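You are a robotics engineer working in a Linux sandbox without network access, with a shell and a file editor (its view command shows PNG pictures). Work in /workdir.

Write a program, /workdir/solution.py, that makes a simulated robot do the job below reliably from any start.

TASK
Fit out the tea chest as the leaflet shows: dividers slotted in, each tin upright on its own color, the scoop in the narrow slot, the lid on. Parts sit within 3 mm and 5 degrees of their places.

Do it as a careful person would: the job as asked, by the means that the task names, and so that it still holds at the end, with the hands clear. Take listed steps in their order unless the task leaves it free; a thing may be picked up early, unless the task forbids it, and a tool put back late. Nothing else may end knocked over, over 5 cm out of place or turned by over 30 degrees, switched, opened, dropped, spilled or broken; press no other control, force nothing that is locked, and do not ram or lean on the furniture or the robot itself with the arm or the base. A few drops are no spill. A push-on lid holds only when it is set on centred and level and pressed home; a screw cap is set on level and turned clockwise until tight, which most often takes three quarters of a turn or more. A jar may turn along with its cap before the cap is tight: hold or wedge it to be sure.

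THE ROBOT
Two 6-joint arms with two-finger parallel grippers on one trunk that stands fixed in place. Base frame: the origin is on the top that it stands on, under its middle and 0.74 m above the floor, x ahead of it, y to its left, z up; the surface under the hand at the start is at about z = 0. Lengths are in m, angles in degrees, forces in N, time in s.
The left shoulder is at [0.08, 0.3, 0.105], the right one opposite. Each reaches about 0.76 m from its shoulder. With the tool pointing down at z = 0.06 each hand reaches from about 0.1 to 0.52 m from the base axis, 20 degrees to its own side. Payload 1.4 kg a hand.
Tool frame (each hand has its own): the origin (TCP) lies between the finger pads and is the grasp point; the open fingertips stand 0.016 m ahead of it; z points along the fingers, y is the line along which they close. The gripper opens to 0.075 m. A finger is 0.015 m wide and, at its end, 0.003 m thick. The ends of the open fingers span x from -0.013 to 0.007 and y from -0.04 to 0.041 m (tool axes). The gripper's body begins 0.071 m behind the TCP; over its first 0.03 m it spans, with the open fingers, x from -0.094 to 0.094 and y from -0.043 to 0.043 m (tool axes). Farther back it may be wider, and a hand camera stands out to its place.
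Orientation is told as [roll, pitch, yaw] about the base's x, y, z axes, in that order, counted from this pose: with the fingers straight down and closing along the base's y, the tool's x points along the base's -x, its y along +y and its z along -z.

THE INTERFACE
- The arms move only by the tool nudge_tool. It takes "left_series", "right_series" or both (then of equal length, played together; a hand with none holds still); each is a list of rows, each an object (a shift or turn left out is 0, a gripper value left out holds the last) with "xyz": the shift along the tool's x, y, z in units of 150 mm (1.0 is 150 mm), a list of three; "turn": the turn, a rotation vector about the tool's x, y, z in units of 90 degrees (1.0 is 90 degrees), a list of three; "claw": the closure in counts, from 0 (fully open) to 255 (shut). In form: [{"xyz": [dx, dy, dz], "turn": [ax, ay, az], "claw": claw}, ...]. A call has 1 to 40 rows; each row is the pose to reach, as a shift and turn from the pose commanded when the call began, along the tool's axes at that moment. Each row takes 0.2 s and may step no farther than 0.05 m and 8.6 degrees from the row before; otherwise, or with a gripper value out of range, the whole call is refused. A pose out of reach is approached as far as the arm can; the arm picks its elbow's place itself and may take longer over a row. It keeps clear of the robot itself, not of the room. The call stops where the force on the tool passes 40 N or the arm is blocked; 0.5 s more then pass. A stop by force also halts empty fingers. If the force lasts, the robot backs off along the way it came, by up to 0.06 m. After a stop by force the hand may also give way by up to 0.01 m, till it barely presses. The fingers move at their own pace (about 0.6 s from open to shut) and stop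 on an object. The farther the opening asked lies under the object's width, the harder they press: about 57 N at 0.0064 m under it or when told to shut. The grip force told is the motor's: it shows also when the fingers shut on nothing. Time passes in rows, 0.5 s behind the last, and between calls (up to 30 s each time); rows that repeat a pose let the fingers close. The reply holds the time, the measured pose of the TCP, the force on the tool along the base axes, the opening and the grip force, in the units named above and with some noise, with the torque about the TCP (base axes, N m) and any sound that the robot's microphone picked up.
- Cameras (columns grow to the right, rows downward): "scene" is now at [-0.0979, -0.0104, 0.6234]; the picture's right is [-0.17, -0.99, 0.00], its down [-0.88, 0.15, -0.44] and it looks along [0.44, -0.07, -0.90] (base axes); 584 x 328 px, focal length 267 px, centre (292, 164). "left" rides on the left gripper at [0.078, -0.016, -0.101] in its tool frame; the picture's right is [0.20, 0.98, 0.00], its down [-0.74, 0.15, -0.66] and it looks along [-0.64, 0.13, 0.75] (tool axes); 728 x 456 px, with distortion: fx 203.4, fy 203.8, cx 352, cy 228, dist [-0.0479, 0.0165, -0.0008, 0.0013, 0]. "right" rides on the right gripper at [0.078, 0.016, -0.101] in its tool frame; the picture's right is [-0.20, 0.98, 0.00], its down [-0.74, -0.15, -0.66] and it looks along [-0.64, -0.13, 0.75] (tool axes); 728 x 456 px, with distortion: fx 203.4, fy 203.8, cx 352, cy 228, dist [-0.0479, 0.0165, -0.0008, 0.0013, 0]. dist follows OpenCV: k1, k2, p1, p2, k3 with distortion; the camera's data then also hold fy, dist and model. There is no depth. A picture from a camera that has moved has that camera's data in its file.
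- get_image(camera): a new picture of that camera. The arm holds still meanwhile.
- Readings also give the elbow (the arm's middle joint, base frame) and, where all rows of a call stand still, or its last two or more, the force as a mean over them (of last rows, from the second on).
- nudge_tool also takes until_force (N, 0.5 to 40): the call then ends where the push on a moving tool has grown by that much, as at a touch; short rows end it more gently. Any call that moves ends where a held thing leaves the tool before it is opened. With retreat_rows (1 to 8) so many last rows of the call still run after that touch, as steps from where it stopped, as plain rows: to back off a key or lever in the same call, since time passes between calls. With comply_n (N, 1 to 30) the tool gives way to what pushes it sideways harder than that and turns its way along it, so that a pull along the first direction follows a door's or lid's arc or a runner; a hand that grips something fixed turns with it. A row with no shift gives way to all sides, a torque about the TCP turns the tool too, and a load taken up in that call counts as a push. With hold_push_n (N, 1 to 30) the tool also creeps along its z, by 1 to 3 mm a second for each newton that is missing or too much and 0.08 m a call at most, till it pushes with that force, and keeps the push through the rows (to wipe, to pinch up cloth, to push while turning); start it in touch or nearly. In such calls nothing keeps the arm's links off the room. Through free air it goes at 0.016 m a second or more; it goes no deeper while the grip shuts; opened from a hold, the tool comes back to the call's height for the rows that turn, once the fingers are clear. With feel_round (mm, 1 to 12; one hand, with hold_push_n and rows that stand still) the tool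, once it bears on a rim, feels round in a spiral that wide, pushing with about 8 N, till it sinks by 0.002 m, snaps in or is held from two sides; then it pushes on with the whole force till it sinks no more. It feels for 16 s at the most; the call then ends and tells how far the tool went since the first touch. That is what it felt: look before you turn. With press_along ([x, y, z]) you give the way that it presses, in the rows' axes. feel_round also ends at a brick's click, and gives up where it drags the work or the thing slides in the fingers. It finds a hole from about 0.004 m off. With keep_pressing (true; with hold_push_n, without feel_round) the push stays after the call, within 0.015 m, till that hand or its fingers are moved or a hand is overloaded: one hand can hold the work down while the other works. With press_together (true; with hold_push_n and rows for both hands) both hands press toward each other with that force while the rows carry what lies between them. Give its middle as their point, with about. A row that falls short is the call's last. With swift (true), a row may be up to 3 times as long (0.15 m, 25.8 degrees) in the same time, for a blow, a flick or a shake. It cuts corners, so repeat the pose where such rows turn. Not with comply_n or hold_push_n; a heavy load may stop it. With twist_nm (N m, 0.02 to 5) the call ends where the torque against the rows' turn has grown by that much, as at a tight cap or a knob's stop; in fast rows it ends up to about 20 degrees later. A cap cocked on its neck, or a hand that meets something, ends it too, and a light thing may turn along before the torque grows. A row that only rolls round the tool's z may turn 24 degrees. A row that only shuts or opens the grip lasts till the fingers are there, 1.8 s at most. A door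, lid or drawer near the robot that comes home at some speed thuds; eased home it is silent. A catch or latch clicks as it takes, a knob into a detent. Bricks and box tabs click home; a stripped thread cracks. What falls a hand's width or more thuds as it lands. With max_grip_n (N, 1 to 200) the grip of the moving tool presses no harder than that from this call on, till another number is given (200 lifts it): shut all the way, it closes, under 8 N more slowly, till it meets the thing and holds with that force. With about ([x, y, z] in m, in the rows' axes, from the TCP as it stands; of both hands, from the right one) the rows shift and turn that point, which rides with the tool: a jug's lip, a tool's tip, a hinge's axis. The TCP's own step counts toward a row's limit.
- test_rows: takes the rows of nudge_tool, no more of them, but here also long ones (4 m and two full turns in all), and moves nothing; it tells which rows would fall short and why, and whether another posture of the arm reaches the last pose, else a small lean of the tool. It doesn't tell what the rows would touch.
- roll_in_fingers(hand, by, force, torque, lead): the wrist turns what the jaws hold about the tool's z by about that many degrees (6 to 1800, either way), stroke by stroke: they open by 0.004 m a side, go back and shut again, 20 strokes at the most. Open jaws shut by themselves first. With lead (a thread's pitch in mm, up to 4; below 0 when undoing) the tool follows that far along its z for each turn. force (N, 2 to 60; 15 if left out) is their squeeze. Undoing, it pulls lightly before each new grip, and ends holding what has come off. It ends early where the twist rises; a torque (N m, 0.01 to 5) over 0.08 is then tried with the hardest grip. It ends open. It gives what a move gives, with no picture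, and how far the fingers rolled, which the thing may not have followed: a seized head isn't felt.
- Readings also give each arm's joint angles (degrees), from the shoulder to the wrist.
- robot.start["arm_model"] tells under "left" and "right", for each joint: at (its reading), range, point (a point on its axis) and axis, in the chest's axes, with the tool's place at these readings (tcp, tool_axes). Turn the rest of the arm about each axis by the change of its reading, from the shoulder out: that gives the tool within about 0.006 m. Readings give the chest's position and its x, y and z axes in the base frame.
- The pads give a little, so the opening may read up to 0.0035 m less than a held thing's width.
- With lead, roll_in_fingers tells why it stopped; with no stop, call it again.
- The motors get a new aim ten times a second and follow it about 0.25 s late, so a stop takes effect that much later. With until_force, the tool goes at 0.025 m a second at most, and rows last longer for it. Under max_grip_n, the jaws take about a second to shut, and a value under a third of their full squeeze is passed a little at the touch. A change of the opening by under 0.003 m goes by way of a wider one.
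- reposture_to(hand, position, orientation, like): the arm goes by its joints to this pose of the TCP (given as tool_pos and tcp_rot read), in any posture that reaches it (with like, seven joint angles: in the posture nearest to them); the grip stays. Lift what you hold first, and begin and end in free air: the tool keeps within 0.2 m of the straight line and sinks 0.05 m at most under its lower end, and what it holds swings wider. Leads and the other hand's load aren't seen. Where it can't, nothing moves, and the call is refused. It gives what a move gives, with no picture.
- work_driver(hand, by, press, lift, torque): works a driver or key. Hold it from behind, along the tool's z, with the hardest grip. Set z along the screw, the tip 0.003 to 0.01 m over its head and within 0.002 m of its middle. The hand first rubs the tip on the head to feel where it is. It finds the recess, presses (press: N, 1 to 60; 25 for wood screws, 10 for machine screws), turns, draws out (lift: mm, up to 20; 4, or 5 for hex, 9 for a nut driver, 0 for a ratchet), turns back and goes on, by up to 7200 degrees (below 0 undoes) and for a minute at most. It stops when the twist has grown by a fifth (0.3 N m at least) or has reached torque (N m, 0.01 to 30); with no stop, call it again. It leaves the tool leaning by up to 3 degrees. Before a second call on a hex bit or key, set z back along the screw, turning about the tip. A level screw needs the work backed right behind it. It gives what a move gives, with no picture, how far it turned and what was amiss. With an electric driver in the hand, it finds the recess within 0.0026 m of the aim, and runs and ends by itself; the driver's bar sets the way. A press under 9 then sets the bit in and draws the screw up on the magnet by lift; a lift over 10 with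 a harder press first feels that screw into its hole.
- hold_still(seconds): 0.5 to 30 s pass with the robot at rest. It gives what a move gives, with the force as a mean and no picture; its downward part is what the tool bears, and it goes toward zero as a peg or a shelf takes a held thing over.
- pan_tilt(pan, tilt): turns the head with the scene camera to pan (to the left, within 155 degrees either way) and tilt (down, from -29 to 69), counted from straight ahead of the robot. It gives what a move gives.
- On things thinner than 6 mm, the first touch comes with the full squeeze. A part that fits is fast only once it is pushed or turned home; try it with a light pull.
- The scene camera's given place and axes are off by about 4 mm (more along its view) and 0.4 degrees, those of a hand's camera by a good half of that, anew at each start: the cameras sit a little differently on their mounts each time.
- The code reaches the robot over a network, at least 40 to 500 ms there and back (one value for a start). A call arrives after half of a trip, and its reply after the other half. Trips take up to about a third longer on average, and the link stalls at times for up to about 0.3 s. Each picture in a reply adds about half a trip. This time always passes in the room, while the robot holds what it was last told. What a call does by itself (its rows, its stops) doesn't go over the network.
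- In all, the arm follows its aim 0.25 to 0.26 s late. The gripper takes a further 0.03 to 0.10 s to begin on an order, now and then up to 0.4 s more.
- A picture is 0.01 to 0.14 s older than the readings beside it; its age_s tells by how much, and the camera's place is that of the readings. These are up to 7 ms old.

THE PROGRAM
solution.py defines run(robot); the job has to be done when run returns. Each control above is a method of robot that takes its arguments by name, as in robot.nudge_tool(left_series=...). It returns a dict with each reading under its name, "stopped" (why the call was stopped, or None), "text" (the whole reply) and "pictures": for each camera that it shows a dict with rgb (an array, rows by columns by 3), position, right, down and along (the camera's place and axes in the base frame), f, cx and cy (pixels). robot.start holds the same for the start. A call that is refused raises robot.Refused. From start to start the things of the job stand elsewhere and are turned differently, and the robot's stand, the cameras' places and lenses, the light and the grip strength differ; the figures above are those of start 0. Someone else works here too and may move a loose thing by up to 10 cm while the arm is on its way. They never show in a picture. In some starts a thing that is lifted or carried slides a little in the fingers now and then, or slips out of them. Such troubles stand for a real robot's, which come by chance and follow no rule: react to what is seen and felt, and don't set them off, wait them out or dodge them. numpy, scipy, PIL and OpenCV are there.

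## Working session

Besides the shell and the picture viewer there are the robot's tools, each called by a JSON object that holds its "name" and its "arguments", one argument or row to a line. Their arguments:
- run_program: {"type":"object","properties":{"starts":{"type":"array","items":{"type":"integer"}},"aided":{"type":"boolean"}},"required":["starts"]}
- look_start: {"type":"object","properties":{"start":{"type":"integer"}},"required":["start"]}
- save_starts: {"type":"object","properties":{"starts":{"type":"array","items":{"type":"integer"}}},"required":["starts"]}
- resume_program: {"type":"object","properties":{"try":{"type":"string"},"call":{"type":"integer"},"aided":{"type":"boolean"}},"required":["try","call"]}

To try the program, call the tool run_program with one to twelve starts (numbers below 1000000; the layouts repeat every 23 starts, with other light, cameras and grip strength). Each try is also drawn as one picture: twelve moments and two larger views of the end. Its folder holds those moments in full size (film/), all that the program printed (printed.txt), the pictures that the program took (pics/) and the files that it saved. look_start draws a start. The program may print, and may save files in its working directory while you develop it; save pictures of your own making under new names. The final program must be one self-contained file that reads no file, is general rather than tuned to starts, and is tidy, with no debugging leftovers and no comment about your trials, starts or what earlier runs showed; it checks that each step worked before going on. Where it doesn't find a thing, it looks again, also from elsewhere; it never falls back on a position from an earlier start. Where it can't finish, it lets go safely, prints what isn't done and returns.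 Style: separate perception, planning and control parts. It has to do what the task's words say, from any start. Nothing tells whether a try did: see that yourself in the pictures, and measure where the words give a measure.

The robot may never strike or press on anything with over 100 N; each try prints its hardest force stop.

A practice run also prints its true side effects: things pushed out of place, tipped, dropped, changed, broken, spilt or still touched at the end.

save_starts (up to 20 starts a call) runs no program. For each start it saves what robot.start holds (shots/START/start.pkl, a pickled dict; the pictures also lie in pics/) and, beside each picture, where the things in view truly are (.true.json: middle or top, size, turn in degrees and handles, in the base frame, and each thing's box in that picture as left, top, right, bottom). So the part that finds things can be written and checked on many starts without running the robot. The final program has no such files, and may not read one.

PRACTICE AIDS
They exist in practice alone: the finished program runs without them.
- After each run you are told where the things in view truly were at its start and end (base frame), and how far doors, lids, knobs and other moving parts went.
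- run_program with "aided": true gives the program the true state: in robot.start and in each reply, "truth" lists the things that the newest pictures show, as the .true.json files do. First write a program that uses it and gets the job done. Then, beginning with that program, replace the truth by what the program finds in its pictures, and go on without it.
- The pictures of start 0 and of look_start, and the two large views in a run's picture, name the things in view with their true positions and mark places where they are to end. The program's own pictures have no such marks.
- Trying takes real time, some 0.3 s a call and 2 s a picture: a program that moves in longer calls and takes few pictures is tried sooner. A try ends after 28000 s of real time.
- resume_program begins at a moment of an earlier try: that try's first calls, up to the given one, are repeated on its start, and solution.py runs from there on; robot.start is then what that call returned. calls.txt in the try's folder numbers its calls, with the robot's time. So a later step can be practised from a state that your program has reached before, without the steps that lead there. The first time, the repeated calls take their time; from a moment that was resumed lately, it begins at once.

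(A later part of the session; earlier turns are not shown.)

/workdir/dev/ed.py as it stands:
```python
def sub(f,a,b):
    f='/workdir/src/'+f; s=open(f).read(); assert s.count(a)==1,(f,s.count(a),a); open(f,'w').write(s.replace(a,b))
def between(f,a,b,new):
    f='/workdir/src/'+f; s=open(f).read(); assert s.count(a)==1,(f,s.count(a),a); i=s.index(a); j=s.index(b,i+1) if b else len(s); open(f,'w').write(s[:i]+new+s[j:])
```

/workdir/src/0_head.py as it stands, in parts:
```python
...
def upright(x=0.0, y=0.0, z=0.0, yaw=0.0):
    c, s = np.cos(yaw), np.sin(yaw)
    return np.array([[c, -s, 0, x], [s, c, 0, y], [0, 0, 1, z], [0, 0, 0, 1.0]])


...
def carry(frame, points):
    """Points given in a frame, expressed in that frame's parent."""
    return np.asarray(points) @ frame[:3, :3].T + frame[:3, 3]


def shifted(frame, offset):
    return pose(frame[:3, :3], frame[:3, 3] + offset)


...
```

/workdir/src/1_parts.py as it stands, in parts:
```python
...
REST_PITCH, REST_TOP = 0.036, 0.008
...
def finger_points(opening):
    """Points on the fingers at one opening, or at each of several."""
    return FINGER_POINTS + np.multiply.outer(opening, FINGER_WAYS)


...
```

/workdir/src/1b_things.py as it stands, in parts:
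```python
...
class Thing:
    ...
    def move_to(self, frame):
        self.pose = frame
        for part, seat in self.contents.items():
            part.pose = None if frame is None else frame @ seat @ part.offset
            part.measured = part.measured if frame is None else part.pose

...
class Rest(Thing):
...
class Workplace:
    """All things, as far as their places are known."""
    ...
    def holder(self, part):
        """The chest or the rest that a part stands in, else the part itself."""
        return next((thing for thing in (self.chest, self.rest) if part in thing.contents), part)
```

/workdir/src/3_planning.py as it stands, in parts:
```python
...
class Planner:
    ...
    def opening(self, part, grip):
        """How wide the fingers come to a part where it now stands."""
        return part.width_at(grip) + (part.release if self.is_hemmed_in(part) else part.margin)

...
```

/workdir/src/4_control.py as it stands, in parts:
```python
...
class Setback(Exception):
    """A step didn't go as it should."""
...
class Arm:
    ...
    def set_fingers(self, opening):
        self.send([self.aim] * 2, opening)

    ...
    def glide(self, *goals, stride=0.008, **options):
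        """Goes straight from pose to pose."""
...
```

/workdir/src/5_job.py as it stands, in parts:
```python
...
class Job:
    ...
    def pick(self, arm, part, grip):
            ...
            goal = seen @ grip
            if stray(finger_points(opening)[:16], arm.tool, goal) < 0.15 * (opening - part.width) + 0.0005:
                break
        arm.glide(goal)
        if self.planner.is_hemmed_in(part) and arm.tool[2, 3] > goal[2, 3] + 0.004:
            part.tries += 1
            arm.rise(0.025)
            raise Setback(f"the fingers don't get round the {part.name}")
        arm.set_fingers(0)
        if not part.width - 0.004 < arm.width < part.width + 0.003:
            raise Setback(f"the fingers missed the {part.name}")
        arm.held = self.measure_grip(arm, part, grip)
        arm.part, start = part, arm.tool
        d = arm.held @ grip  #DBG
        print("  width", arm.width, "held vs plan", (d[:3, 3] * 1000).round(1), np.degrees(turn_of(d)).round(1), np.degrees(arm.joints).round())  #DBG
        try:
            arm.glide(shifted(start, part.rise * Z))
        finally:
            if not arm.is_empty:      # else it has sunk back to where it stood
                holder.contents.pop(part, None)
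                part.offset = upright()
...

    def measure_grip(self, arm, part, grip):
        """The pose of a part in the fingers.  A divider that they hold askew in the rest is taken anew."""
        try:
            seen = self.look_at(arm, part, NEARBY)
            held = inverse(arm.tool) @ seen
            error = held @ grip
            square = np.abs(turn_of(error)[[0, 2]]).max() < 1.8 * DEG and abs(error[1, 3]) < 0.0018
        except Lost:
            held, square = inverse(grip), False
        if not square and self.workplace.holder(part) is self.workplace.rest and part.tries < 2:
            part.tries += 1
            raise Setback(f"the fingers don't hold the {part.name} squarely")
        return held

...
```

View /tmp/m.png

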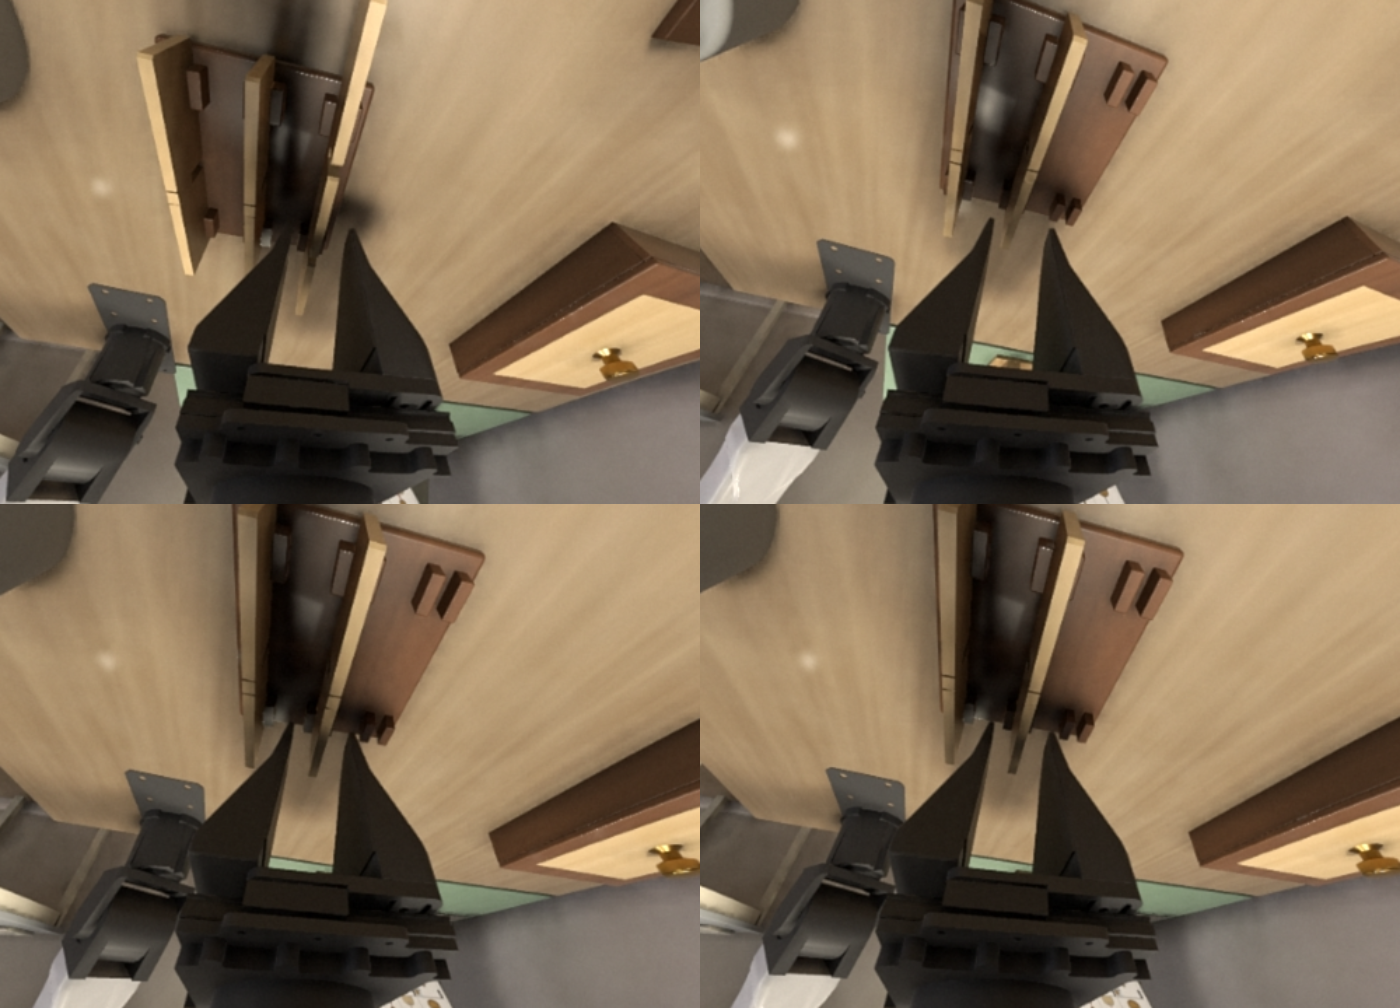

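View /workdir/runs/060_start419/film.png

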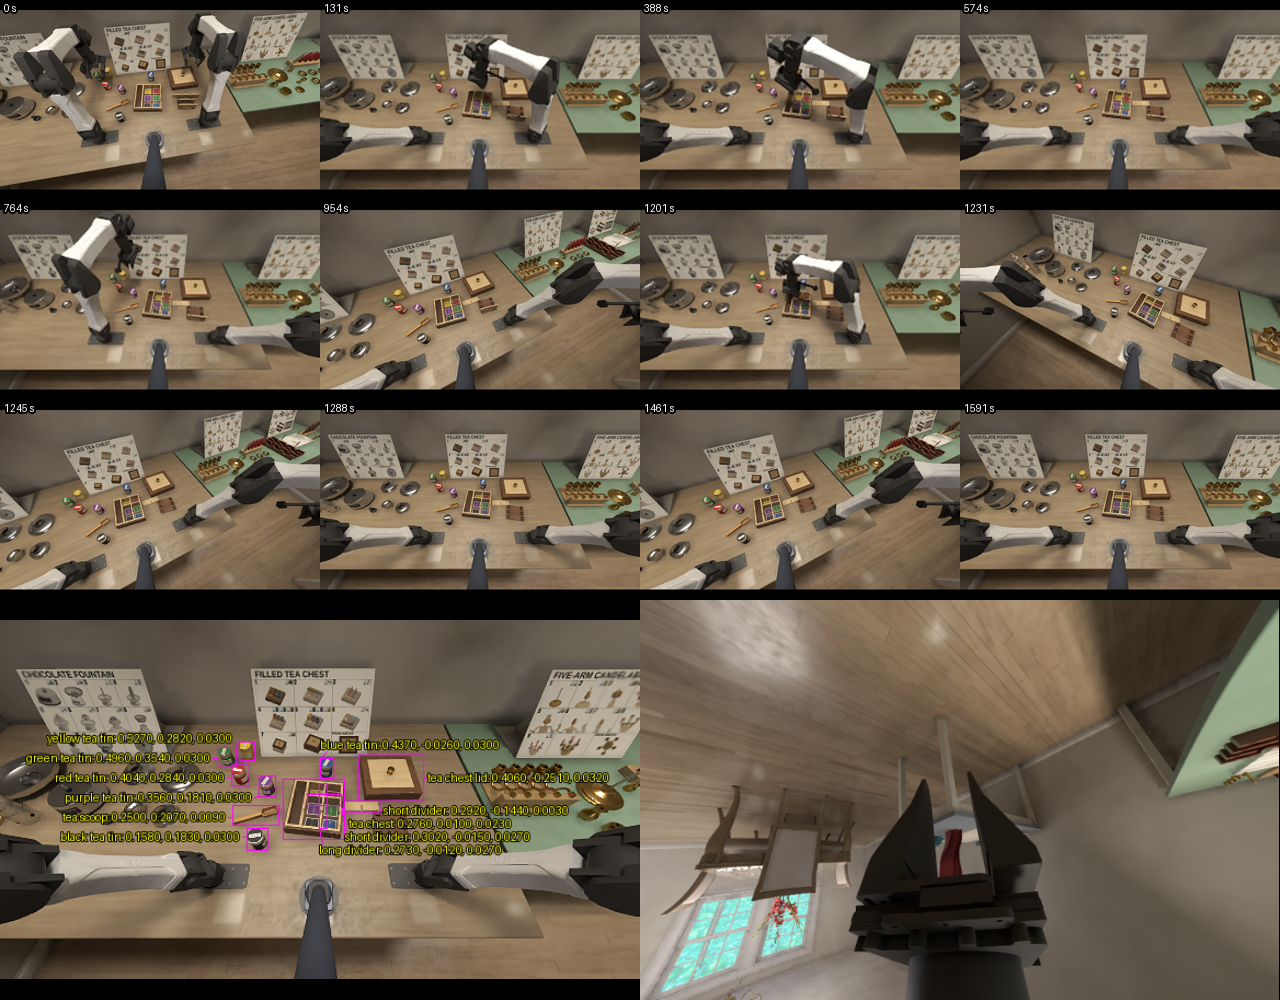

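```bash
cd /workdir; cat > solution.py <<'EOF'
def run(robot):
    s = robot.start
    print({k: v for k, v in s.items() if k.startswith("left") and k != "arm_model"})
    robot.get_image(camera="left")
    robot.get_image(camera="scene")
EOF
python3 - <<'EOF'
import cv2, numpy as np
d='runs/060_start419/pics/'
ims=[cv2.imread(d+f)[20:420,100:640] for f in ('048_right.png','051_right.png','053_right.png','056_right.png','059_right.png','076_right.png')]
cv2.imwrite('/tmp/m.png',np.vstack([np.hstack(ims[:3]),np.hstack(ims[3:])]))
EOF
sed -n 38,72p runs/060_start419/calls.txt | tr '\n' ';'; grep -n "DIVIDER_HALF\b.*=" src/1_parts.py; sed -n 286,300p src/1b_things.py
```

```text
38 108.5 s get_image;39 114.7 s nudge_tool;40 114.8 s get_image;41 117.3 s nudge_tool;42 117.4 s get_image;43 119.3 s nudge_tool;44 120.5 s nudge_tool;45 120.5 s get_image;46 124.1 s nudge_tool;47 124.2 s get_image;48 127.1 s nudge_tool;49 131.1 s reposture_to;50 139.7 s nudge_tool;51 141.9 s nudge_tool;52 150.7 s nudge_tool;53 153.0 s nudge_tool;54 153.1 s get_image;55 162.6 s nudge_tool;56 165.0 s nudge_tool;57 173.9 s nudge_tool;58 176.7 s nudge_tool;59 176.8 s get_image;60 179.2 s nudge_tool;61 181.6 s nudge_tool;62 190.2 s nudge_tool;63 192.6 s nudge_tool;64 194.0 s pan_tilt;65 194.1 s get_image;66 195.8 s pan_tilt;67 195.8 s get_image;68 197.3 s pan_tilt;69 197.4 s get_image;70 205.1 s nudge_tool;71 205.2 s get_image;72 209.3 s nudge_tool;11:DIVIDER_HEIGHT, DIVIDER_HALF = 0.038, 0.0025
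    def __init__(self):
        self.chest, self.rest, self.leaflets = Chest(), Rest(), []
        self.dividers = [Divider("long divider", 0.086, 0, upright(0, CELLS_Y, FLOOR),
                                 top_notches=(-PITCH / 2, PITCH / 2))]
        self.dividers += [Divider(f"{order} short divider", 0.0575, -0.02,
                                  upright(s * PITCH / 2, CELLS_Y, FLOOR, np.pi / 2), bottom_notches=(0,))
                          for order, s in (("first", -1), ("second", 1))]
        self.rest.contents = {part: upright(0, (1 - i) * REST_PITCH, REST_TOP)
                              for i, part in enumerate(self.dividers)}
        self.tins = [Tin(colour) for colour in CELLS]
        self.scoop, self.lid = Scoop(), Lid()
        self.parts = self.dividers + self.tins + [self.scoop, self.lid]
        self.left_end = 0.0      # the y up to which the job's own things have been found

    @property
```

{"name": "resume_program", "arguments": {
  "try": "060_start415",
  "call": 45
}}

```text
start 415: the program ran to its end; ended at 140 s after 2 calls; force stops 0; side effects: tc rest is still touched; picture: runs/061_start415/film.png
truly, at the start (base frame, m): tea chest middle [0.378, 0.193, 0.023], turned -163.0 degrees; long divider middle [0.2, -0.03, 0.027], turned -83.0 degrees; short divider middle [0.164, -0.035, 0.027], turned -83.0 degrees; short divider middle [0.128, -0.039, 0.027], turned -83.0 degrees; red tea tin middle [0.193, 0.261, 0.03], turned -175.0 degrees; green tea tin middle [0.379, 0.578, 0.03], turned 77.0 degrees; blue tea tin middle [0.342, 0.44, 0.03], turned -100.0 degrees; yellow tea tin middle [0.599, 0.603, 0.03], turned -95.0 degrees; purple tea tin middle [0.218, 0.432, 0.03], turned -173.0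 degrees; black tea tin middle [0.439, 0.371, 0.03], turned 112.0 degrees; tea scoop middle [0.134, 0.517, 0.009], turned 4.0 degrees; tea chest lid middle [0.491, -0.091, 0.032], turned -90.0 degrees; candelabra arm middle [0.349, -0.416, 0.051], turned 0.0 degrees; candelabra arm middle [0.349, -0.463, 0.051], turned 0.0 degrees; small tier middle [0.255, 0.71, 0.017], turned -90.0 degrees; candelabra arm middle [0.349, -0.51, 0.051], turned 0.0 degrees
truly, at the end (base frame, m): tea chest middle [0.38, 0.195, 0.023], turned -162.0 degrees; short divider middle [0.164, -0.035, 0.027], turned -83.0 degrees; short divider middle [0.128, -0.039, 0.027], turned -83.0 degrees; red tea tin middle [0.193, 0.261, 0.03], turned -175.0 degrees; green tea tin middle [0.379, 0.578, 0.03], turned 77.0 degrees; blue tea tin middle [0.342, 0.44, 0.03], turned -100.0 degrees; yellow tea tin middle [0.599, 0.603, 0.03], turned -95.0 degrees; purple tea tin middle [0.218, 0.432, 0.03], turned -173.0 degrees; tea scoop middle [0.134, 0.517, 0.009], turned 4.0 degrees; tea chest lid middle [0.491, -0.091, 0.032], turned -90.0 degrees; divider rest middle [0.164, -0.035, 0.01], turned -83.0 degrees; candelabra arm middle [0.349, -0.416, 0.051], turned 0.0 degrees; candelabra arm middle [0.349, -0.463, 0.051], turned 0.0 degrees
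{'left_tool_pos': [0.174, -0.0506, 0.0333], 'left_tcp_rot': [-1.8, -9.6, -82.0], 'left_contact_force': [1.0, -5.5, 5.8], 'left_mean force': [0.59, -3.8, 5.61], 'left_torque': [0.08, -0.13, 0.09], 'left_width': 0.0169, 'left_grip_force': 60.1, 'left_joint angles': [71.6, 24.7, 0.0, 94.5, 51.7, 86.5, -10.2], 'left_elbow': [0.1012, 0.176, 0.345], "left joints allow a turn about the tool's z of": [110.0, -130.0]}
```

View /tmp/m.png

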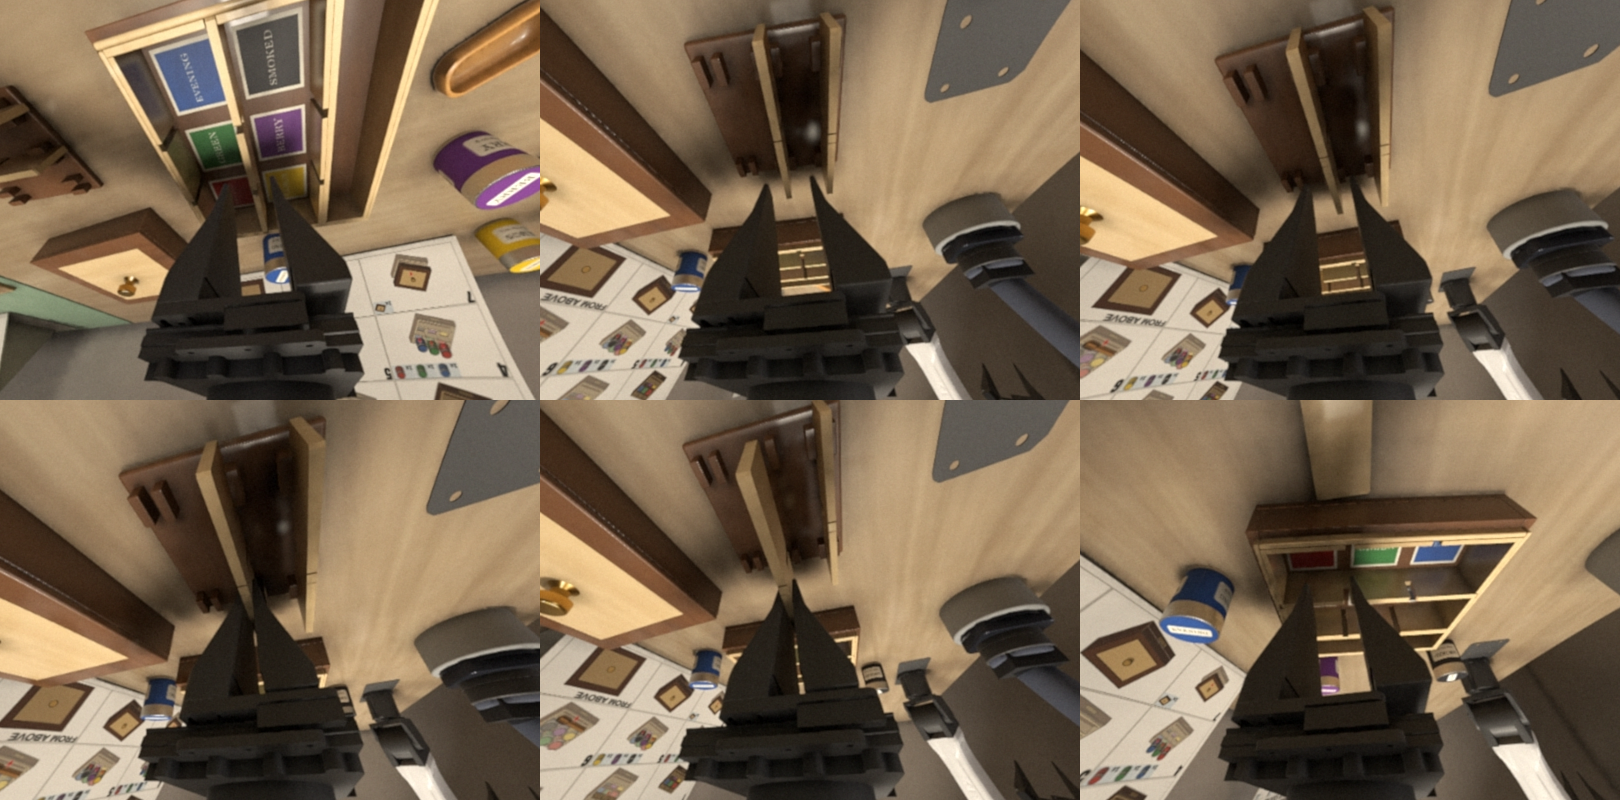

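```bash
cd /workdir; cp /tmp/cand_060.py solution.py; ls runs | tail -3; ls runs/061*/pics
```

```text
060_start422
060_start423
061_start415
062_left.json
062_left.png
063_scene.json
063_scene.png
```

```bash
cd /workdir; python3 - <<'EOF'
import cv2, numpy as np
i=cv2.imread('runs/061_start415/pics/062_left.png')[60:300,230:470]
cv2.imwrite('/tmp/m.png',cv2.resize(cv2.convertScaleAbs(i,alpha=1.8),None,fx=3.5,fy=3.5,interpolation=cv2.INTER_CUBIC))
EOF
grep -n "REST_\|LUG" src/*.py | head -30; grep -n "class Rest" -A 25 src/1b_things.py; grep -n "def rest_" -A 18 src/1_parts.py; sed -n 110,137p src/1b_things.py
```

```text
src/1_parts.py:12:REST_PITCH, REST_TOP = 0.036, 0.008
src/1_parts.py:171:    edges = [rectangle(0, 0, z, 0.055, 0.05, -PALE, IN_SHADOW) for z in (0.001, REST_TOP - 0.001)]
src/1_parts.py:172:    return Shape(edges, solids=[box(-0.055, 0.055, -0.05, 0.05, 0, REST_TOP - 0.001)])
src/1_parts.py:236:    plate = grid(np.linspace(-0.048, 0.048, 6), [-0.046, -0.018, 0.018, 0.046], [REST_TOP])
src/1_parts.py:238:        return divider_pattern(rows, REST_TOP) + [("walnut", 0.3, plate)]
src/1_parts.py:239:    return [("walnut", 1.0, plate), ("walnut", -1.0, frame_spots(0.064, 0.059, REST_TOP))]
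src/1b_things.py:94:    plate = grid(np.linspace(-0.05, 0.05, 21), np.linspace(-0.045, 0.045, 19), [REST_TOP])
src/1b_things.py:95:    landmarks = Shape(lumps=[(corners(box(-0.055, 0.055, -0.05, 0.05, 0.0005, REST_TOP - 0.0005)), -PALE)])
src/1b_things.py:96:    blocks = np.array([block(box(-0.055, 0.055, -0.05, 0.05, 0, REST_TOP))]
src/1b_things.py:293:        self.rest.contents = {part: upright(0, (1 - i) * REST_PITCH, REST_TOP)
91:class Rest(Thing):
92-    name, yaws, errors = "divider rest", np.radians(range(0, 360, 2)), (0.001, 0.5 * DEG)
93-    sure, enough = 1.2, 0.45
94-    plate = grid(np.linspace(-0.05, 0.05, 21), np.linspace(-0.045, 0.045, 19), [REST_TOP])
95-    landmarks = Shape(lumps=[(corners(box(-0.055, 0.055, -0.05, 0.05, 0.0005, REST_TOP - 0.0005)), -PALE)])
96-    blocks = np.array([block(box(-0.055, 0.055, -0.05, 0.05, 0, REST_TOP))]
97-                      + [block(box(s * 0.032, s * 0.05, -0.045, 0.045, 0, 0.02)) for s in (-1, 1)])
98-
99-    @property
100-    def shape(self):
101-        return sum((part.shape.moved(seat) for part, seat in self.contents.items()), rest_shape())
102-
103-    @property
104-    def lookalikes(self):
105-        """It looks much the same when turned about the middle of what stands in it."""
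106-        rows = [seat[1, 3] for seat in self.contents.values()]
107-        return [upright(0, min(rows) + max(rows), 0, np.pi)] if rows else []
108-
109-    @property
110-    def pattern(self):
111-        return rest_pattern([(part.half_length, seat[1, 3]) for part, seat in self.contents.items()])
112-
113-
114-class Leaflet(Thing):
115-    name, yaws, pattern = "leaflet", np.radians(range(-12, 13, 3)), leaflet_pattern()
116-    blocks = np.array([block(box(0.5 * z, 0.19, -0.21, 0.21, z, z + 0.03)) for z in np.arange(0, 0.26, 0.03)])
170:def rest_shape():
171-    edges = [rectangle(0, 0, z, 0.055, 0.05, -PALE, IN_SHADOW) for z in (0.001, REST_TOP - 0.001)]
172-    return Shape(edges, solids=[box(-0.055, 0.055, -0.05, 0.05, 0, REST_TOP - 0.001)])
173-
174-
175-def tin_shape(colour):
176-    """The colour shows on top, and between the steel of the cap and that of the foot."""
177-    rings = [(TIN_TOP, TIN_HEIGHT, None), (0.0234, TIN_BAND[1], -Z), (0.0233, TIN_BAND[0], Z)]
178-    core = [box(-x, x, -y, y, 0, TIN_HEIGHT + 0.0003) for x, y, _ in circle(TIN_RADIUS + 0.0002, 0, 32)[1:8]]
179-    return Shape([loop(circle(radius, z, 96), TINTS[colour], side) for radius, z, side in rings], solids=core)
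180-
181-
182-def fallen_tin_shape(colour):
183-    rims = [circle(TIN_RADIUS, z) for z in (0, *TIN_BAND, TIN_HEIGHT)]
184-    drums = zip(map(np.vstack, zip(rims, rims[1:])), (None, TINTS[colour], None))
185-    return (tin_shape(colour) + Shape(lumps=drums)).moved(LYING)
186-
187-
188-def scoop_shape():
--
235:def rest_pattern(rows):
236-    plate = grid(np.linspace(-0.048, 0.048, 6), [-0.046, -0.018, 0.018, 0.046], [REST_TOP])
237-    if rows:
238-        return divider_pattern(rows, REST_TOP) + [("walnut", 0.3, plate)]
239-    return [("walnut", 1.0, plate), ("walnut", -1.0, frame_spots(0.064, 0.059, REST_TOP))]
240-
241-
242-def tin_pattern(colour):
243-    """A tin's top: a white label between two segments of its colour."""
244-    label = grid(np.linspace(-0.013, 0.013, 5), [-0.002, 0.002], [TIN_HEIGHT])
245-    segments = np.vstack([grid([-0.009, 0, 0.009], [-0.014, 0.014], [TIN_HEIGHT]),
246-                          grid([0], [-0.018, 0.018], [TIN_HEIGHT])])
247-    contrast = {"black": 0.7, "yellow": 0.1}.get(colour, 0.3)
248-    return [("bright", contrast, label), ("bright", -contrast, segments), (colour, 1.1 - contrast, segments),
249-            (colour, -0.3, label), (colour, -0.4, circle(0.03, TIN_HEIGHT, 12))]
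250-
251-
252-def fallen_tin_pattern(colour, frame):
253-    """What shows from above of a tin at a pose: two rings of its colour, between which the label
    def pattern(self):
        return rest_pattern([(part.half_length, seat[1, 3]) for part, seat in self.contents.items()])


class Leaflet(Thing):
    name, yaws, pattern = "leaflet", np.radians(range(-12, 13, 3)), leaflet_pattern()
    blocks = np.array([block(box(0.5 * z, 0.19, -0.21, 0.21, z, z + 0.03)) for z in np.arange(0, 0.26, 0.03)])


class Part(Thing):
    """A thing that goes into the chest, where it sinks by its depth into its seat.

    It looks the same after each of its turns.  The fingers come to it open by a margin more than
    its width, and if need be graze its neighbours; between the chest's walls they open by its
    release only.  Play is how well it must be lined up to go in.
    Give is how far it may slide in the fingers (shifts and turns in the tool's axes), and trust
    the weight of each new look at it there.  Leeway is how far it may lie from its seat (in its
    own axes), and tolerance how far it is left lying, which grows so that it isn't set anew for ever.
    """

    turns, depth, rise, relay_cost = (0, np.pi), RIM - FLOOR, 0.045, 2.5
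    jitter, trust, tolerance, graze, release = 0.8, 0.0, 0.002, 0.0015, 0.004
    give = np.array([0.004, 0.00005, 0.004, 0.05 * DEG, 5 * DEG, 0.05 * DEG])
    leeway = np.array([0.002, 0.002, 0.0002, 0.2 * DEG, 0.2 * DEG, 2 * DEG])
    seat = width = margin = play = None
    grips = grip_costs = ()
    offset = upright()      # from its seat in the chest or the rest, as measured last
    tries = 0      # to get it right in the chest; for the lid, since the chest was measured
```

View /tmp/m.png

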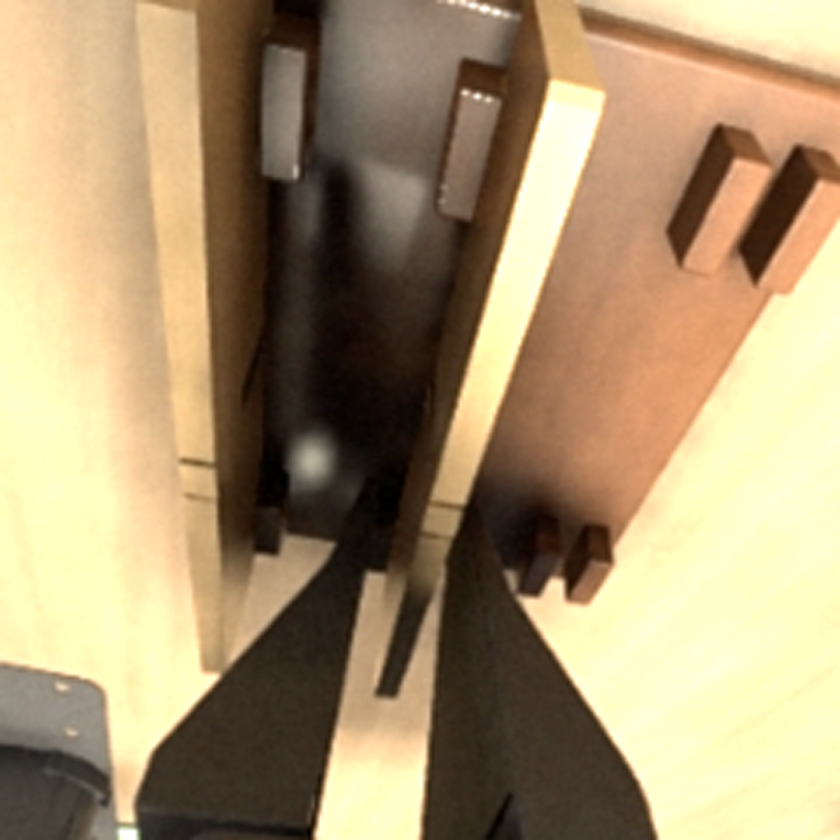

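```bash
cd /workdir; sed -n 120,342p src/3_planning.py
```

```text
    way, points = (end - start)[:, None], points - start[:, None]
    shares = np.clip((points * way).sum(2) / (way * way).sum(2), 0, 1)
    return np.linalg.norm(points - shares[..., None] * way, axis=2).min(1)


def clearances(linkage, joints, opening, obstacles, load=None):
    """For each posture, the free room round the fingers and round the rest of the arm.  A load
    (points in the tool frame) counts with the fingers."""
    tools, obstacles = linkage.tools(joints), obstacles + TRUNK
    shoulder, elbow, wrist, root = linkage.skeleton(joints)
    fingers, body = spread_over(tools, finger_points(opening)), spread_over(tools, HAND_POINTS)
    forearm = np.stack([*np.linspace(elbow, wrist, 9), root], 1)
    rooms = [distance_to(obstacles, body).min(1), body[..., 2].min(1) - 0.02, 0.03 + 20 * fingers[..., 2].min(1),
             distance_to(obstacles, forearm).min(1) - ARM_RADIUS,
             distance_to_line(shoulder, elbow, body) - ARM_RADIUS,
             3 * (distance_to_line(shoulder, elbow, fingers) - KEEP_OFF),
             3 * distance_to(KEEP_OUT, np.hstack([fingers, body])).min(1)]
    if load is not None:
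        fingers = np.hstack([fingers, spread_over(tools, load)])
    return distance_to(obstacles, fingers).min(1), np.min(rooms, 0)


def grasp_options(linkage, frame, turns, grips, openings, rise, obstacles, graze=Part.graze):
    """For each grip with its opening, the cheapest way to hold a part at a pose and to come and go from above.
    The part looks the same after each of the turns.  A way that can't be taken costs infinity."""
    tools = np.array([frame @ upright(yaw=yaw) for yaw in turns])[:, None] @ grips
    low = tools.reshape(-1, 4, 4)
    high = low.copy()
    high[:, 2, 3] += rise
    joints = linkage.postures(np.vstack([low, high])).reshape(2, -1, 6)
    leeway = linkage.leeway(joints).min(0)
    cost = np.full(len(low), np.inf)
    fine = np.flatnonzero(leeway > 2.5 * DEG)
    if len(fine):
        openings = np.tile(np.tile(openings, len(turns))[fine], 2)
        fingers, body = (room.reshape(2, -1).min(0) for room in
                         clearances(linkage, joints[:, fine].reshape(-1, 6), openings, obstacles))
        cost[fine] = np.where((fingers < -graze) | (body < 0.003), np.inf,
                              4 * ramp(leeway[fine], 11 * DEG, 2.5 * DEG) ** 2
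                              + 6 * ramp(fingers, 0.008, 0) ** 2 + 20 * ramp(fingers, -0.0015, -0.005)
                              + 5 * ramp(body, 0.03, 0) ** 2
                              + 0.1 * joints[0, fine, 5] ** 2 + 0.5 * joints[0, fine, 4] ** 2
                              + ramp(joints[0, fine, 2], 60 * DEG, 30 * DEG))
    for posture in linkage.barred:
        cost += 4 * ramp(np.abs(joints - posture).max(2).min(0), 14 * DEG, 4 * DEG)
    cost = cost.reshape(len(turns), len(grips))
    return [Grasp(cost[best, i], tools[best, i]) for i, best in enumerate(cost.argmin(0))]


def thinned(items, count):
    return items[::max(1, len(items) // count)]


class Planner:
    """Chooses arms, grips and paths among the things of a workplace."""

    def __init__(self, workplace, linkages, is_bare):
        self.workplace, self.linkages, self.is_bare = workplace, linkages, is_bare

    def is_hemmed_in(self, part):
        return part in self.workplace.chest.contents and isinstance(part, (Tin, Scoop))

    def opening(self, part, grip):
        """How wide the fingers come to a part where it now stands."""
        return part.width_at(grip) + (part.release if self.is_hemmed_in(part) else part.margin)

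    def table_options(self, side, part, frame, grips, turns=None):
        """The ways to take a part from, or set it down at, a place."""
        openings = [self.opening(part, grip) for grip in grips]
        return grasp_options(self.linkages[side], frame, turns or part.turns, grips, openings, part.rise,
                             self.workplace.obstacles(part), part.graze)

    def seat_options(self, side, part, grips):
        """The ways to set a part into its place in the chest.  A hand that leans far has a poor view,
        and a divider needs leeway to be slanted."""
        linkage, rise = self.linkages[side], part.depth + 0.012
        options = grasp_options(linkage, self.workplace.chest.pose @ part.seat, part.turns, grips,
                                [part.width + part.release] * len(grips), rise, self.workplace.obstacles(part))
        costs, tools = map(np.array, zip(*options))
        costs += 6 * ramp(-np.arcsin(tools[:, 2, 0]), 16 * DEG, 36 * DEG)
        if isinstance(part, Divider):
            slanted = upright(z=rise) @ tools @ pose(turn(0.01 / part.half_length * Y))
            costs += 2.5 * ramp(linkage.leeway(linkage.postures(slanted)), 16 * DEG, 0)
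        return [Grasp(*option) for option in zip(costs, tools)]

    def righting_options(self, side, fallen, grips):
        """The ways to stand a fallen tin up on the table."""
        options = [self.table_options(side, fallen.tin, spot, inverse(LYING) @ grips)
                   for spot in thinned(self.free_spots(fallen.tin), 15)]
        return [min(column, key=lambda option: option.cost) for column in zip(*options)]

    def free_spots(self, part, left_end=0.2):
        """Places where a part can be set down, the roomiest first."""
        obstacles, spots = self.workplace.obstacles(part) + TRUNK, []
        for x, y, _ in grid(np.arange(0.12, 0.47, 0.04), np.arange(-0.42, left_end, 0.04), [0]):
            for yaw in [0] if isinstance(part, Tin) else np.radians(range(0, 360 // len(part.turns), 30)):
                outline = part.outline(upright(x, y, 0, yaw))
                room = distance_to(obstacles, outline).min()
                if room > 0.02 and self.is_bare(outline * [1, 1, 0]):
                    spots.append((min(room, 0.05) - 0.03 * np.hypot(x - 0.28, y), upright(x, y, 0, yaw)))
        return [spot for _, spot in sorted(spots, key=lambda entry: -entry[0])]

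    @staticmethod
    def best_leg(costs, starts, ends):
        """The least cost of a move between two sets of options, with its arm and both tool poses."""
        cost, side, i = min((starts[side][i].cost + ends[side][i].cost + costs[i], side, i)
                            for side in starts for i in range(len(costs)))
        return cost, side, starts[side][i].tool, ends[side][i].tool

    def next_leg(self, part, holder=None, held=None):
        """The next move of a part, which the arm on one side may already hold: to the chest (its
        end is then None), or first to a tool pose over the table, to be taken anew from there."""
        finish = self.righting_options if isinstance(part, FallenTin) else self.seat_options
        if holder is None:
            grips, costs = part.grips, part.grip_costs
            starts = {side: self.table_options(side, part, part.pose, grips) for side in self.linkages}
        else:
            grips, costs, starts = inverse(held)[None], [0], {holder: [Grasp(0, None)]}
        ends = {side: finish(side, part, part.grips) for side in self.linkages}
        least, side, start, _ = self.best_leg(costs, starts,
                                              ends if holder is None else {holder: finish(holder, part, grips)})
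        leg = Leg(side, start, None)
        floor = min(option.cost for options in ends.values() for option in options) + part.relay_cost
        if least > floor + (AWKWARD if holder is None else 2 * AWKWARD):
            for spot in thinned(self.free_spots(part), 60):
                first, side, start, end = self.best_leg(costs, starts, {
                    side: self.table_options(side, part, spot, grips) for side in starts})
                if first + floor < least:
                    here = {side: self.table_options(side, part, spot, part.grips) for side in self.linkages}
                    cost = first + self.best_leg(part.grip_costs, here, ends)[0] + part.relay_cost
                    if cost < least:
                        least, leg = cost, Leg(side, start, end)
                    if least < floor + AWKWARD:
                        break
        print("  plan", part.name, leg.side, "relay" if leg.end is not None else "", round(least, 2))  #DBG
        if not np.isfinite(least):
            if holder is not None:
                raise BadGrip(f"the {part.name} can't be brought to its place in this grip")
            raise Lost(part if np.isfinite(floor) else self.workplace.chest, "is out of reach")
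        return leg

    def lookout(self, part):
        """An arm and a tool pose from which to look down on a part; others after each look in vain."""
        grips = np.array([upright(x, 0, 0.1) @ pose(turn(tilt * DEG * Y) @ FINGERS_DOWN)
                          for x, tilt in ((-0.025, 0), (-0.025, 20), (0.05, 30))])
        options = []
        for side, linkage in self.linkages.items():
            for yaw in Tin.turns[::3]:
                grasps = grasp_options(linkage, stood_up(part.pose, 0), [yaw], grips, [Arm.OPEN] * len(grips), 0.05,
                                       self.workplace.obstacles(part))
                cost, tool = min(((cost + 2 * i, tool) for i, (cost, tool) in enumerate(grasps)), key=first_item)
                if np.isfinite(cost):
                    options.append((cost, side, tool))
        if not options:
            raise Lost(part, "is out of reach")
        _, side, tool = sorted(options, key=first_item)[len(part.refuted) % len(options)]
        return side, shifted(tool, 0.05 * Z)

    def resting_place(self, side, part, held):
        """A tool pose at which a held part can be left on the table."""
        spots = self.free_spots(part, max(0.2, self.workplace.left_end - 0.05))
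        best = min((self.table_options(side, part, spot, inverse(held)[None])[0] for spot in spots),
                   key=lambda option: option.cost, default=Grasp(np.inf, None))
        if not np.isfinite(best.cost):
            raise Setback(f"there is no room to set the {part.name} down")
        return best.tool

    def is_clear(self, side, joints, opening, load=None, skip=None):
        linkage = self.linkages[side]
        room = clearances(linkage, joints[None], opening, self.workplace.obstacles(skip), load)
        return linkage.leeway(joints) > 2 * DEG and np.min(room) > 0.012

    @staticmethod
    def detours(linkage, start, goal):
        """Chains of postures from start to goal, each with its cost: ever higher, more arched or farther
        from the arm's foot, with the swing keeping pace with the other joints, leading them or trailing them."""
        for height, arch, outward in DETOURS:
            a, b = (linkage.raised(end, height, outward * (end[1] < 0)) if height else end for end in (start, goal))
            for swings in ((0.25, 0.75), (0.9, 1.0), (0.0, 0.1))[:3 if height > 0.03 else 1]:
                between = a + np.column_stack([swings, np.outer([0.25, 0.75], np.ones(5))]) * (b - a)
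                between[:, 1] -= arch * DEG
                yield 0.01 * (height + outward) + 0.0001 * arch, [start, a, *between, b, goal]

    def path(self, side, start, goal, opening, load, skip):
        """Postures that lead from start to goal, no higher than it takes to stay clear."""
        linkage, obstacles = self.linkages[side], self.workplace.obstacles(skip)
        if linkage.leeway(goal) < -2 * DEG:
            raise Setback("a place is out of the arm's reach")
        low = np.vstack([finger_points(opening)[:16], HAND_POINTS, np.zeros((0, 3)) if load is None else load])
        options = []
        tried = []  #DBG
        for cost, chain in self.detours(linkage, start, goal):
            joints = paced(linkage, chain, 0.012)
            tools = linkage.tools(joints)
            room = np.minimum(*clearances(linkage, joints, opening, obstacles, load))
            heights = spread_over(tools, low)[..., 2].min(1)
            wanted_room, wanted_height = 0.022, CLEAR_HEIGHT
            for end in (0, -1):
                way = tools[:, :3, 3] - tools[end, :3, 3]
                wanted_room = np.minimum(wanted_room, room[end] - 0.002 + 0.3 * np.linalg.norm(way, axis=1))
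                wanted_height = np.minimum(wanted_height, heights[end] - 0.008 + 2 * np.hypot(*way.T[:2]))
            lack = max(0, (wanted_room - room).max(), 0.2 * (wanted_height - heights).max())
            lack += linkage.leeway(joints).min() < 0 or joints[:, 1].min() < min(-35 * DEG, start[1], goal[1])
            options.append((lack + cost, joints))
            tried.append(round(lack * 1000))  #DBG
            if not lack:
                break
        print("  path merit", tried, np.degrees(start).round(), np.degrees(goal).round()) if lack else None  #DBG
        return min(options, key=first_item)[1]


def paced(linkage, postures, stride):
    """Postures along a chain of postures, a stride apart or less, that start and end gently."""
    postures = np.asarray(postures)
    marks = np.linspace(0, len(postures) - 1, max(80, 4 * len(postures)))
    dense = np.column_stack([np.interp(marks, np.arange(len(postures)), joint) for joint in postures.T])
    travel = np.linalg.norm(np.diff(linkage.tools(dense)[:, :3, 3], axis=0), axis=1) / stride
    change = np.diff(dense, axis=0)
    turning = np.abs(np.column_stack([change[:, 0], change[:, 1:4].sum(1), change[:, 4:]])).sum(1) / (8 * DEG)
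    effort = np.r_[0, np.cumsum(np.max([travel, turning, np.abs(change).max(1) / (8 * DEG)], 0) + 1e-9)]
    steps = np.r_[0, 0.5, np.ones(max(0, int(np.ceil(effort[-1] - 1)))), 0.5]
    shares = np.cumsum(steps) / steps.sum()
    return np.column_stack([np.interp(shares * effort[-1], effort, joint) for joint in dense.T])
```

```bash
cd /workdir; grep -l "missed the .*divider" runs/*/trace.txt runs/*/printed.txt 2>/dev/null | head -20; cd dev; python3 - <<'EOF'
from lib import *
w=Workplace(); w.rest.move_to(upright())
d=w.dividers[1]
lugs=Rest.blocks[1:]
fp=finger_points(0.028)
print(fp[:16].round(4))
for g,t in zip(d.grips,range(-24,37,6)):
    p=carry(upright(z=REST_TOP)@g,fp)
    low=p[p[:,2].argsort()[:8]]
    print(t,'lowest z %.1f'%(p[:,2].min()*1000),'x of tip',(low[:,0].min()*1000).round(1),(low[:,0].max()*1000).round(1))
EOF
sed -n 60,121p ../src/4_control.py
```

```text
runs/042_start136/trace.txt
runs/060_start415/printed.txt
[[-0.008 -0.017  0.016]
 [-0.008 -0.014  0.016]
 [-0.008  0.014  0.016]
 [-0.008  0.017  0.016]
 [-0.003 -0.017  0.016]
 [-0.003 -0.014  0.016]
 [-0.003  0.014  0.016]
 [-0.003  0.017  0.016]
 [ 0.002 -0.017  0.016]
 [ 0.002 -0.014  0.016]
 [ 0.002  0.014  0.016]
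 [ 0.002  0.017  0.016]
 [ 0.007 -0.017  0.016]
 [ 0.007 -0.014  0.016]
 [ 0.007  0.014  0.016]
 [ 0.007  0.017  0.016]]
-24 lowest z 19.4 x of tip -24.1 -19.5
-18 lowest z 19.9 x of tip -25.1 -20.4
-12 lowest z 20.5 x of tip -26.2 -21.3
-6 lowest z 21.2 x of tip -27.1 -22.1
0 lowest z 22.0 x of tip -28.0 -23.0
6 lowest z 21.3 x of tip -18.8 -13.9
12 lowest z 20.7 x of tip -19.7 -14.8
18 lowest z 20.2 x of tip -20.6 -15.8
24 lowest z 19.8 x of tip -21.4 -16.9
30 lowest z 19.6 x of tip -22.3 -17.9
36 lowest z 19.4 x of tip -23.1 -19.0
    @property
    def load(self):
        """Points on what it holds, in the tool frame."""
        return None if self.part is None else self.part.outline(self.held)

    @property
    def is_empty(self):
        return self.part is None or self.width < self.part.width - 0.004

    def note(self, reply):
        rotation = Rotation.from_euler("xyz", reply[self.name + "_tcp_rot"], degrees=True).as_matrix()
        self.reading = self.nominal.posture(pose(rotation @ TOOL_DOWN, reply[self.name + "_tool_pos"]))
        self.width = reply[self.name + "_width"]

    def regain_aim(self):
        """Steps count from the arm's aim.  At first and after a stop, that is set in absolute terms."""
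        if self.aim_known:
            return
        joints = self.nominal.raised(self.reading, 0.01)
        tool = self.nominal.tool(joints)
        angles = Rotation.from_matrix(tool[:3, :3] @ TOOL_DOWN).as_euler("xyz", degrees=True)
        try:
            self.note(self.robot.reposture_to(hand=self.name, position=tool[:3, 3].tolist(),
                                              orientation=angles.tolist()))
            self.aim = joints
        except self.robot.Refused:
            self.aim = self.reading
        self.aim_known, self.lag = True, self.heading * self.FRICTION

    def send(self, aims, opening=None, **options):
        """Runs through aims for the joints, one a row."""
        if self.nominal.leeway(np.array(aims)).min() < -4 * DEG:
            self.linkage.barred.append(self.joints)
            raise BadGrip(f"a place is out of the {self.name} arm's reach")
        for first in range(0, len(aims), 40):
            chunk = np.clip(aims[first:first + 40], self.nominal.limits[0] + DEG, self.nominal.limits[1] - DEG)
            print("   CLIPPED", np.degrees(np.abs(chunk - aims[first:first + 40]).max(0)).round(1)) if np.abs(chunk - aims[first:first + 40]).max() > 0.5 * DEG else None  #DBG
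            steps = inverse(self.nominal.tool(self.aim)) @ self.nominal.tools(chunk)
            rows = [{"xyz": (step[:3, 3] / 0.15).tolist(), "turn": (turn_of(step) / (90 * DEG)).tolist()}
                    for step in steps]
            if opening is not None:
                rows[0]["claw"] = int(np.clip(round(255 * (1 - opening / self.OPEN)), 0, 255))
            try:
                reply = self.robot.nudge_tool(**{self.name + "_series": rows}, **options)
            except self.robot.Refused as refusal:
                raise Setback(f"a move of the {self.name} arm was refused: {refusal}") from refusal
            self.note(reply)
            self.aim = chunk[-1]
            if reply["stopped"] or "out of reach" in reply["text"]:
                self.aim, self.aim_known, self.lag = self.reading, False, np.zeros(6)
                if not reply["stopped"]:
                    self.linkage.barred.append(self.joints)
                if "until_force" not in options or not reply["stopped"]:
                    raise Setback(f"the {self.name} arm was stopped: {reply['stopped'] or 'out of reach'}")
                print("   touch:", reply["stopped"])  #DBG
                break
        if self.part is not None and self.is_empty:
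            raise Setback(f"the {self.part.name} slipped out")

    def aim_for(self, joints):
        return self.calibration.reading(joints) + self.lag
```

```bash
cd /workdir/dev; cat > /tmp/e.py <<'EOF'
from ed import *
sub('5_job.py','''        arm.set_fingers(0)
        if not part.width - 0.004 < arm.width < part.width + 0.003:
            raise Setback(f"the fingers missed the {part.name}")
        arm.held = self.measure_grip(arm, part, grip)
''','''        grip = self.shut_on(arm, part, grip)
        arm.held = self.measure_grip(arm, part, grip)
''')
sub('5_job.py','''    def measure_grip(self, arm, part, grip):
''','''    def shut_on(self, arm, part, grip):
        """Shuts the fingers on a part and gives the grip, which is higher if their tips meet the rest's lugs."""
        arm.set_fingers(0)
        for _ in range(2):
            if arm.width > part.width + 0.003 and self.workplace.holder(part) is self.workplace.rest:
                print("  LUGS", arm.width)  #DBG
                arm.set_fingers(self.planner.opening(part, grip))
                arm.glide(shifted(arm.intended, 0.004 * Z))
                arm.set_fingers(0)
                grip = shifted(grip, 0.004 * Z)
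        if not part.width - 0.004 < arm.width < part.width + 0.003:
            raise Setback(f"the fingers missed the {part.name}")
        return grip

    def measure_grip(self, arm, part, grip):
''')
EOF
PYTHONPATH=.:$PYTHONPATH python3 /tmp/e.py; python3 lint.py | grep -v never; cat wrapper.py; cp wrapper.py ../solution.py; grep -n "def intended" -A 5 ../src/4_control.py
```

```text
unused local scan score
unused local scan score
unused arg width_at grip
unused arg width_at self
unused arg enter attempt
prints [(2603, 'print(f"While withdrawing, {error}.")'), (2616, 'print(f"Stopped, as {error}.")'), (2619, 'print(f"Not in place: {\', \'.join(part.name for part in self.to_do())}.")')]
2624 lines
import sys; sys.path.insert(0,'/workdir/dev')
import debug
def run(robot): debug.go(robot)
46:    def intended(self):
47-        """The pose that the present aim stands for."""
48-        return self.linkage.tool(self.calibration.joints(self.aim - self.lag))
49-
50-    @property
51-    def tool(self):
```

{"name": "run_program", "arguments": {
  "starts": [415]
}}

```text
start 415: the program ran to its end; ended at 1273 s after 484 calls; force stops 0; side effects: none; picture: runs/062_start415/film.png
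truly, at the start (base frame, m): tea chest middle [0.378, 0.193, 0.023], turned -163.0 degrees; long divider middle [0.2, -0.03, 0.027], turned -83.0 degrees; short divider middle [0.164, -0.035, 0.027], turned -83.0 degrees; short divider middle [0.128, -0.039, 0.027], turned -83.0 degrees; red tea tin middle [0.193, 0.261, 0.03], turned -175.0 degrees; green tea tin middle [0.379, 0.578, 0.03], turned 77.0 degrees; blue tea tin middle [0.342, 0.44, 0.03], turned -100.0 degrees; yellow tea tin middle [0.599, 0.603, 0.03], turned -95.0 degrees; purple tea tin middle [0.218, 0.432, 0.03], turned -173.0 degrees; black tea tin middle [0.439, 0.371, 0.03], turned 112.0 degrees; tea scoop middle [0.134, 0.517, 0.009], turned 4.0 degrees; tea chest lid middle [0.491, -0.091, 0.032], turned -90.0 degrees; candelabra arm middle [0.349, -0.416, 0.051], turned 0.0 degrees; candelabra arm middle [0.349, -0.463, 0.051], turned 0.0 degrees; small tier middle [0.255, 0.71, 0.017], turned -90.0 degrees; candelabra arm middle [0.349, -0.51, 0.051], turned 0.0 degrees
truly, at the end (base frame, m): tea chest middle [0.382, 0.193, 0.023], turned -160.0 degrees; tea chest lid middle [0.382, 0.193, 0.07], turned 20.0 degrees
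```

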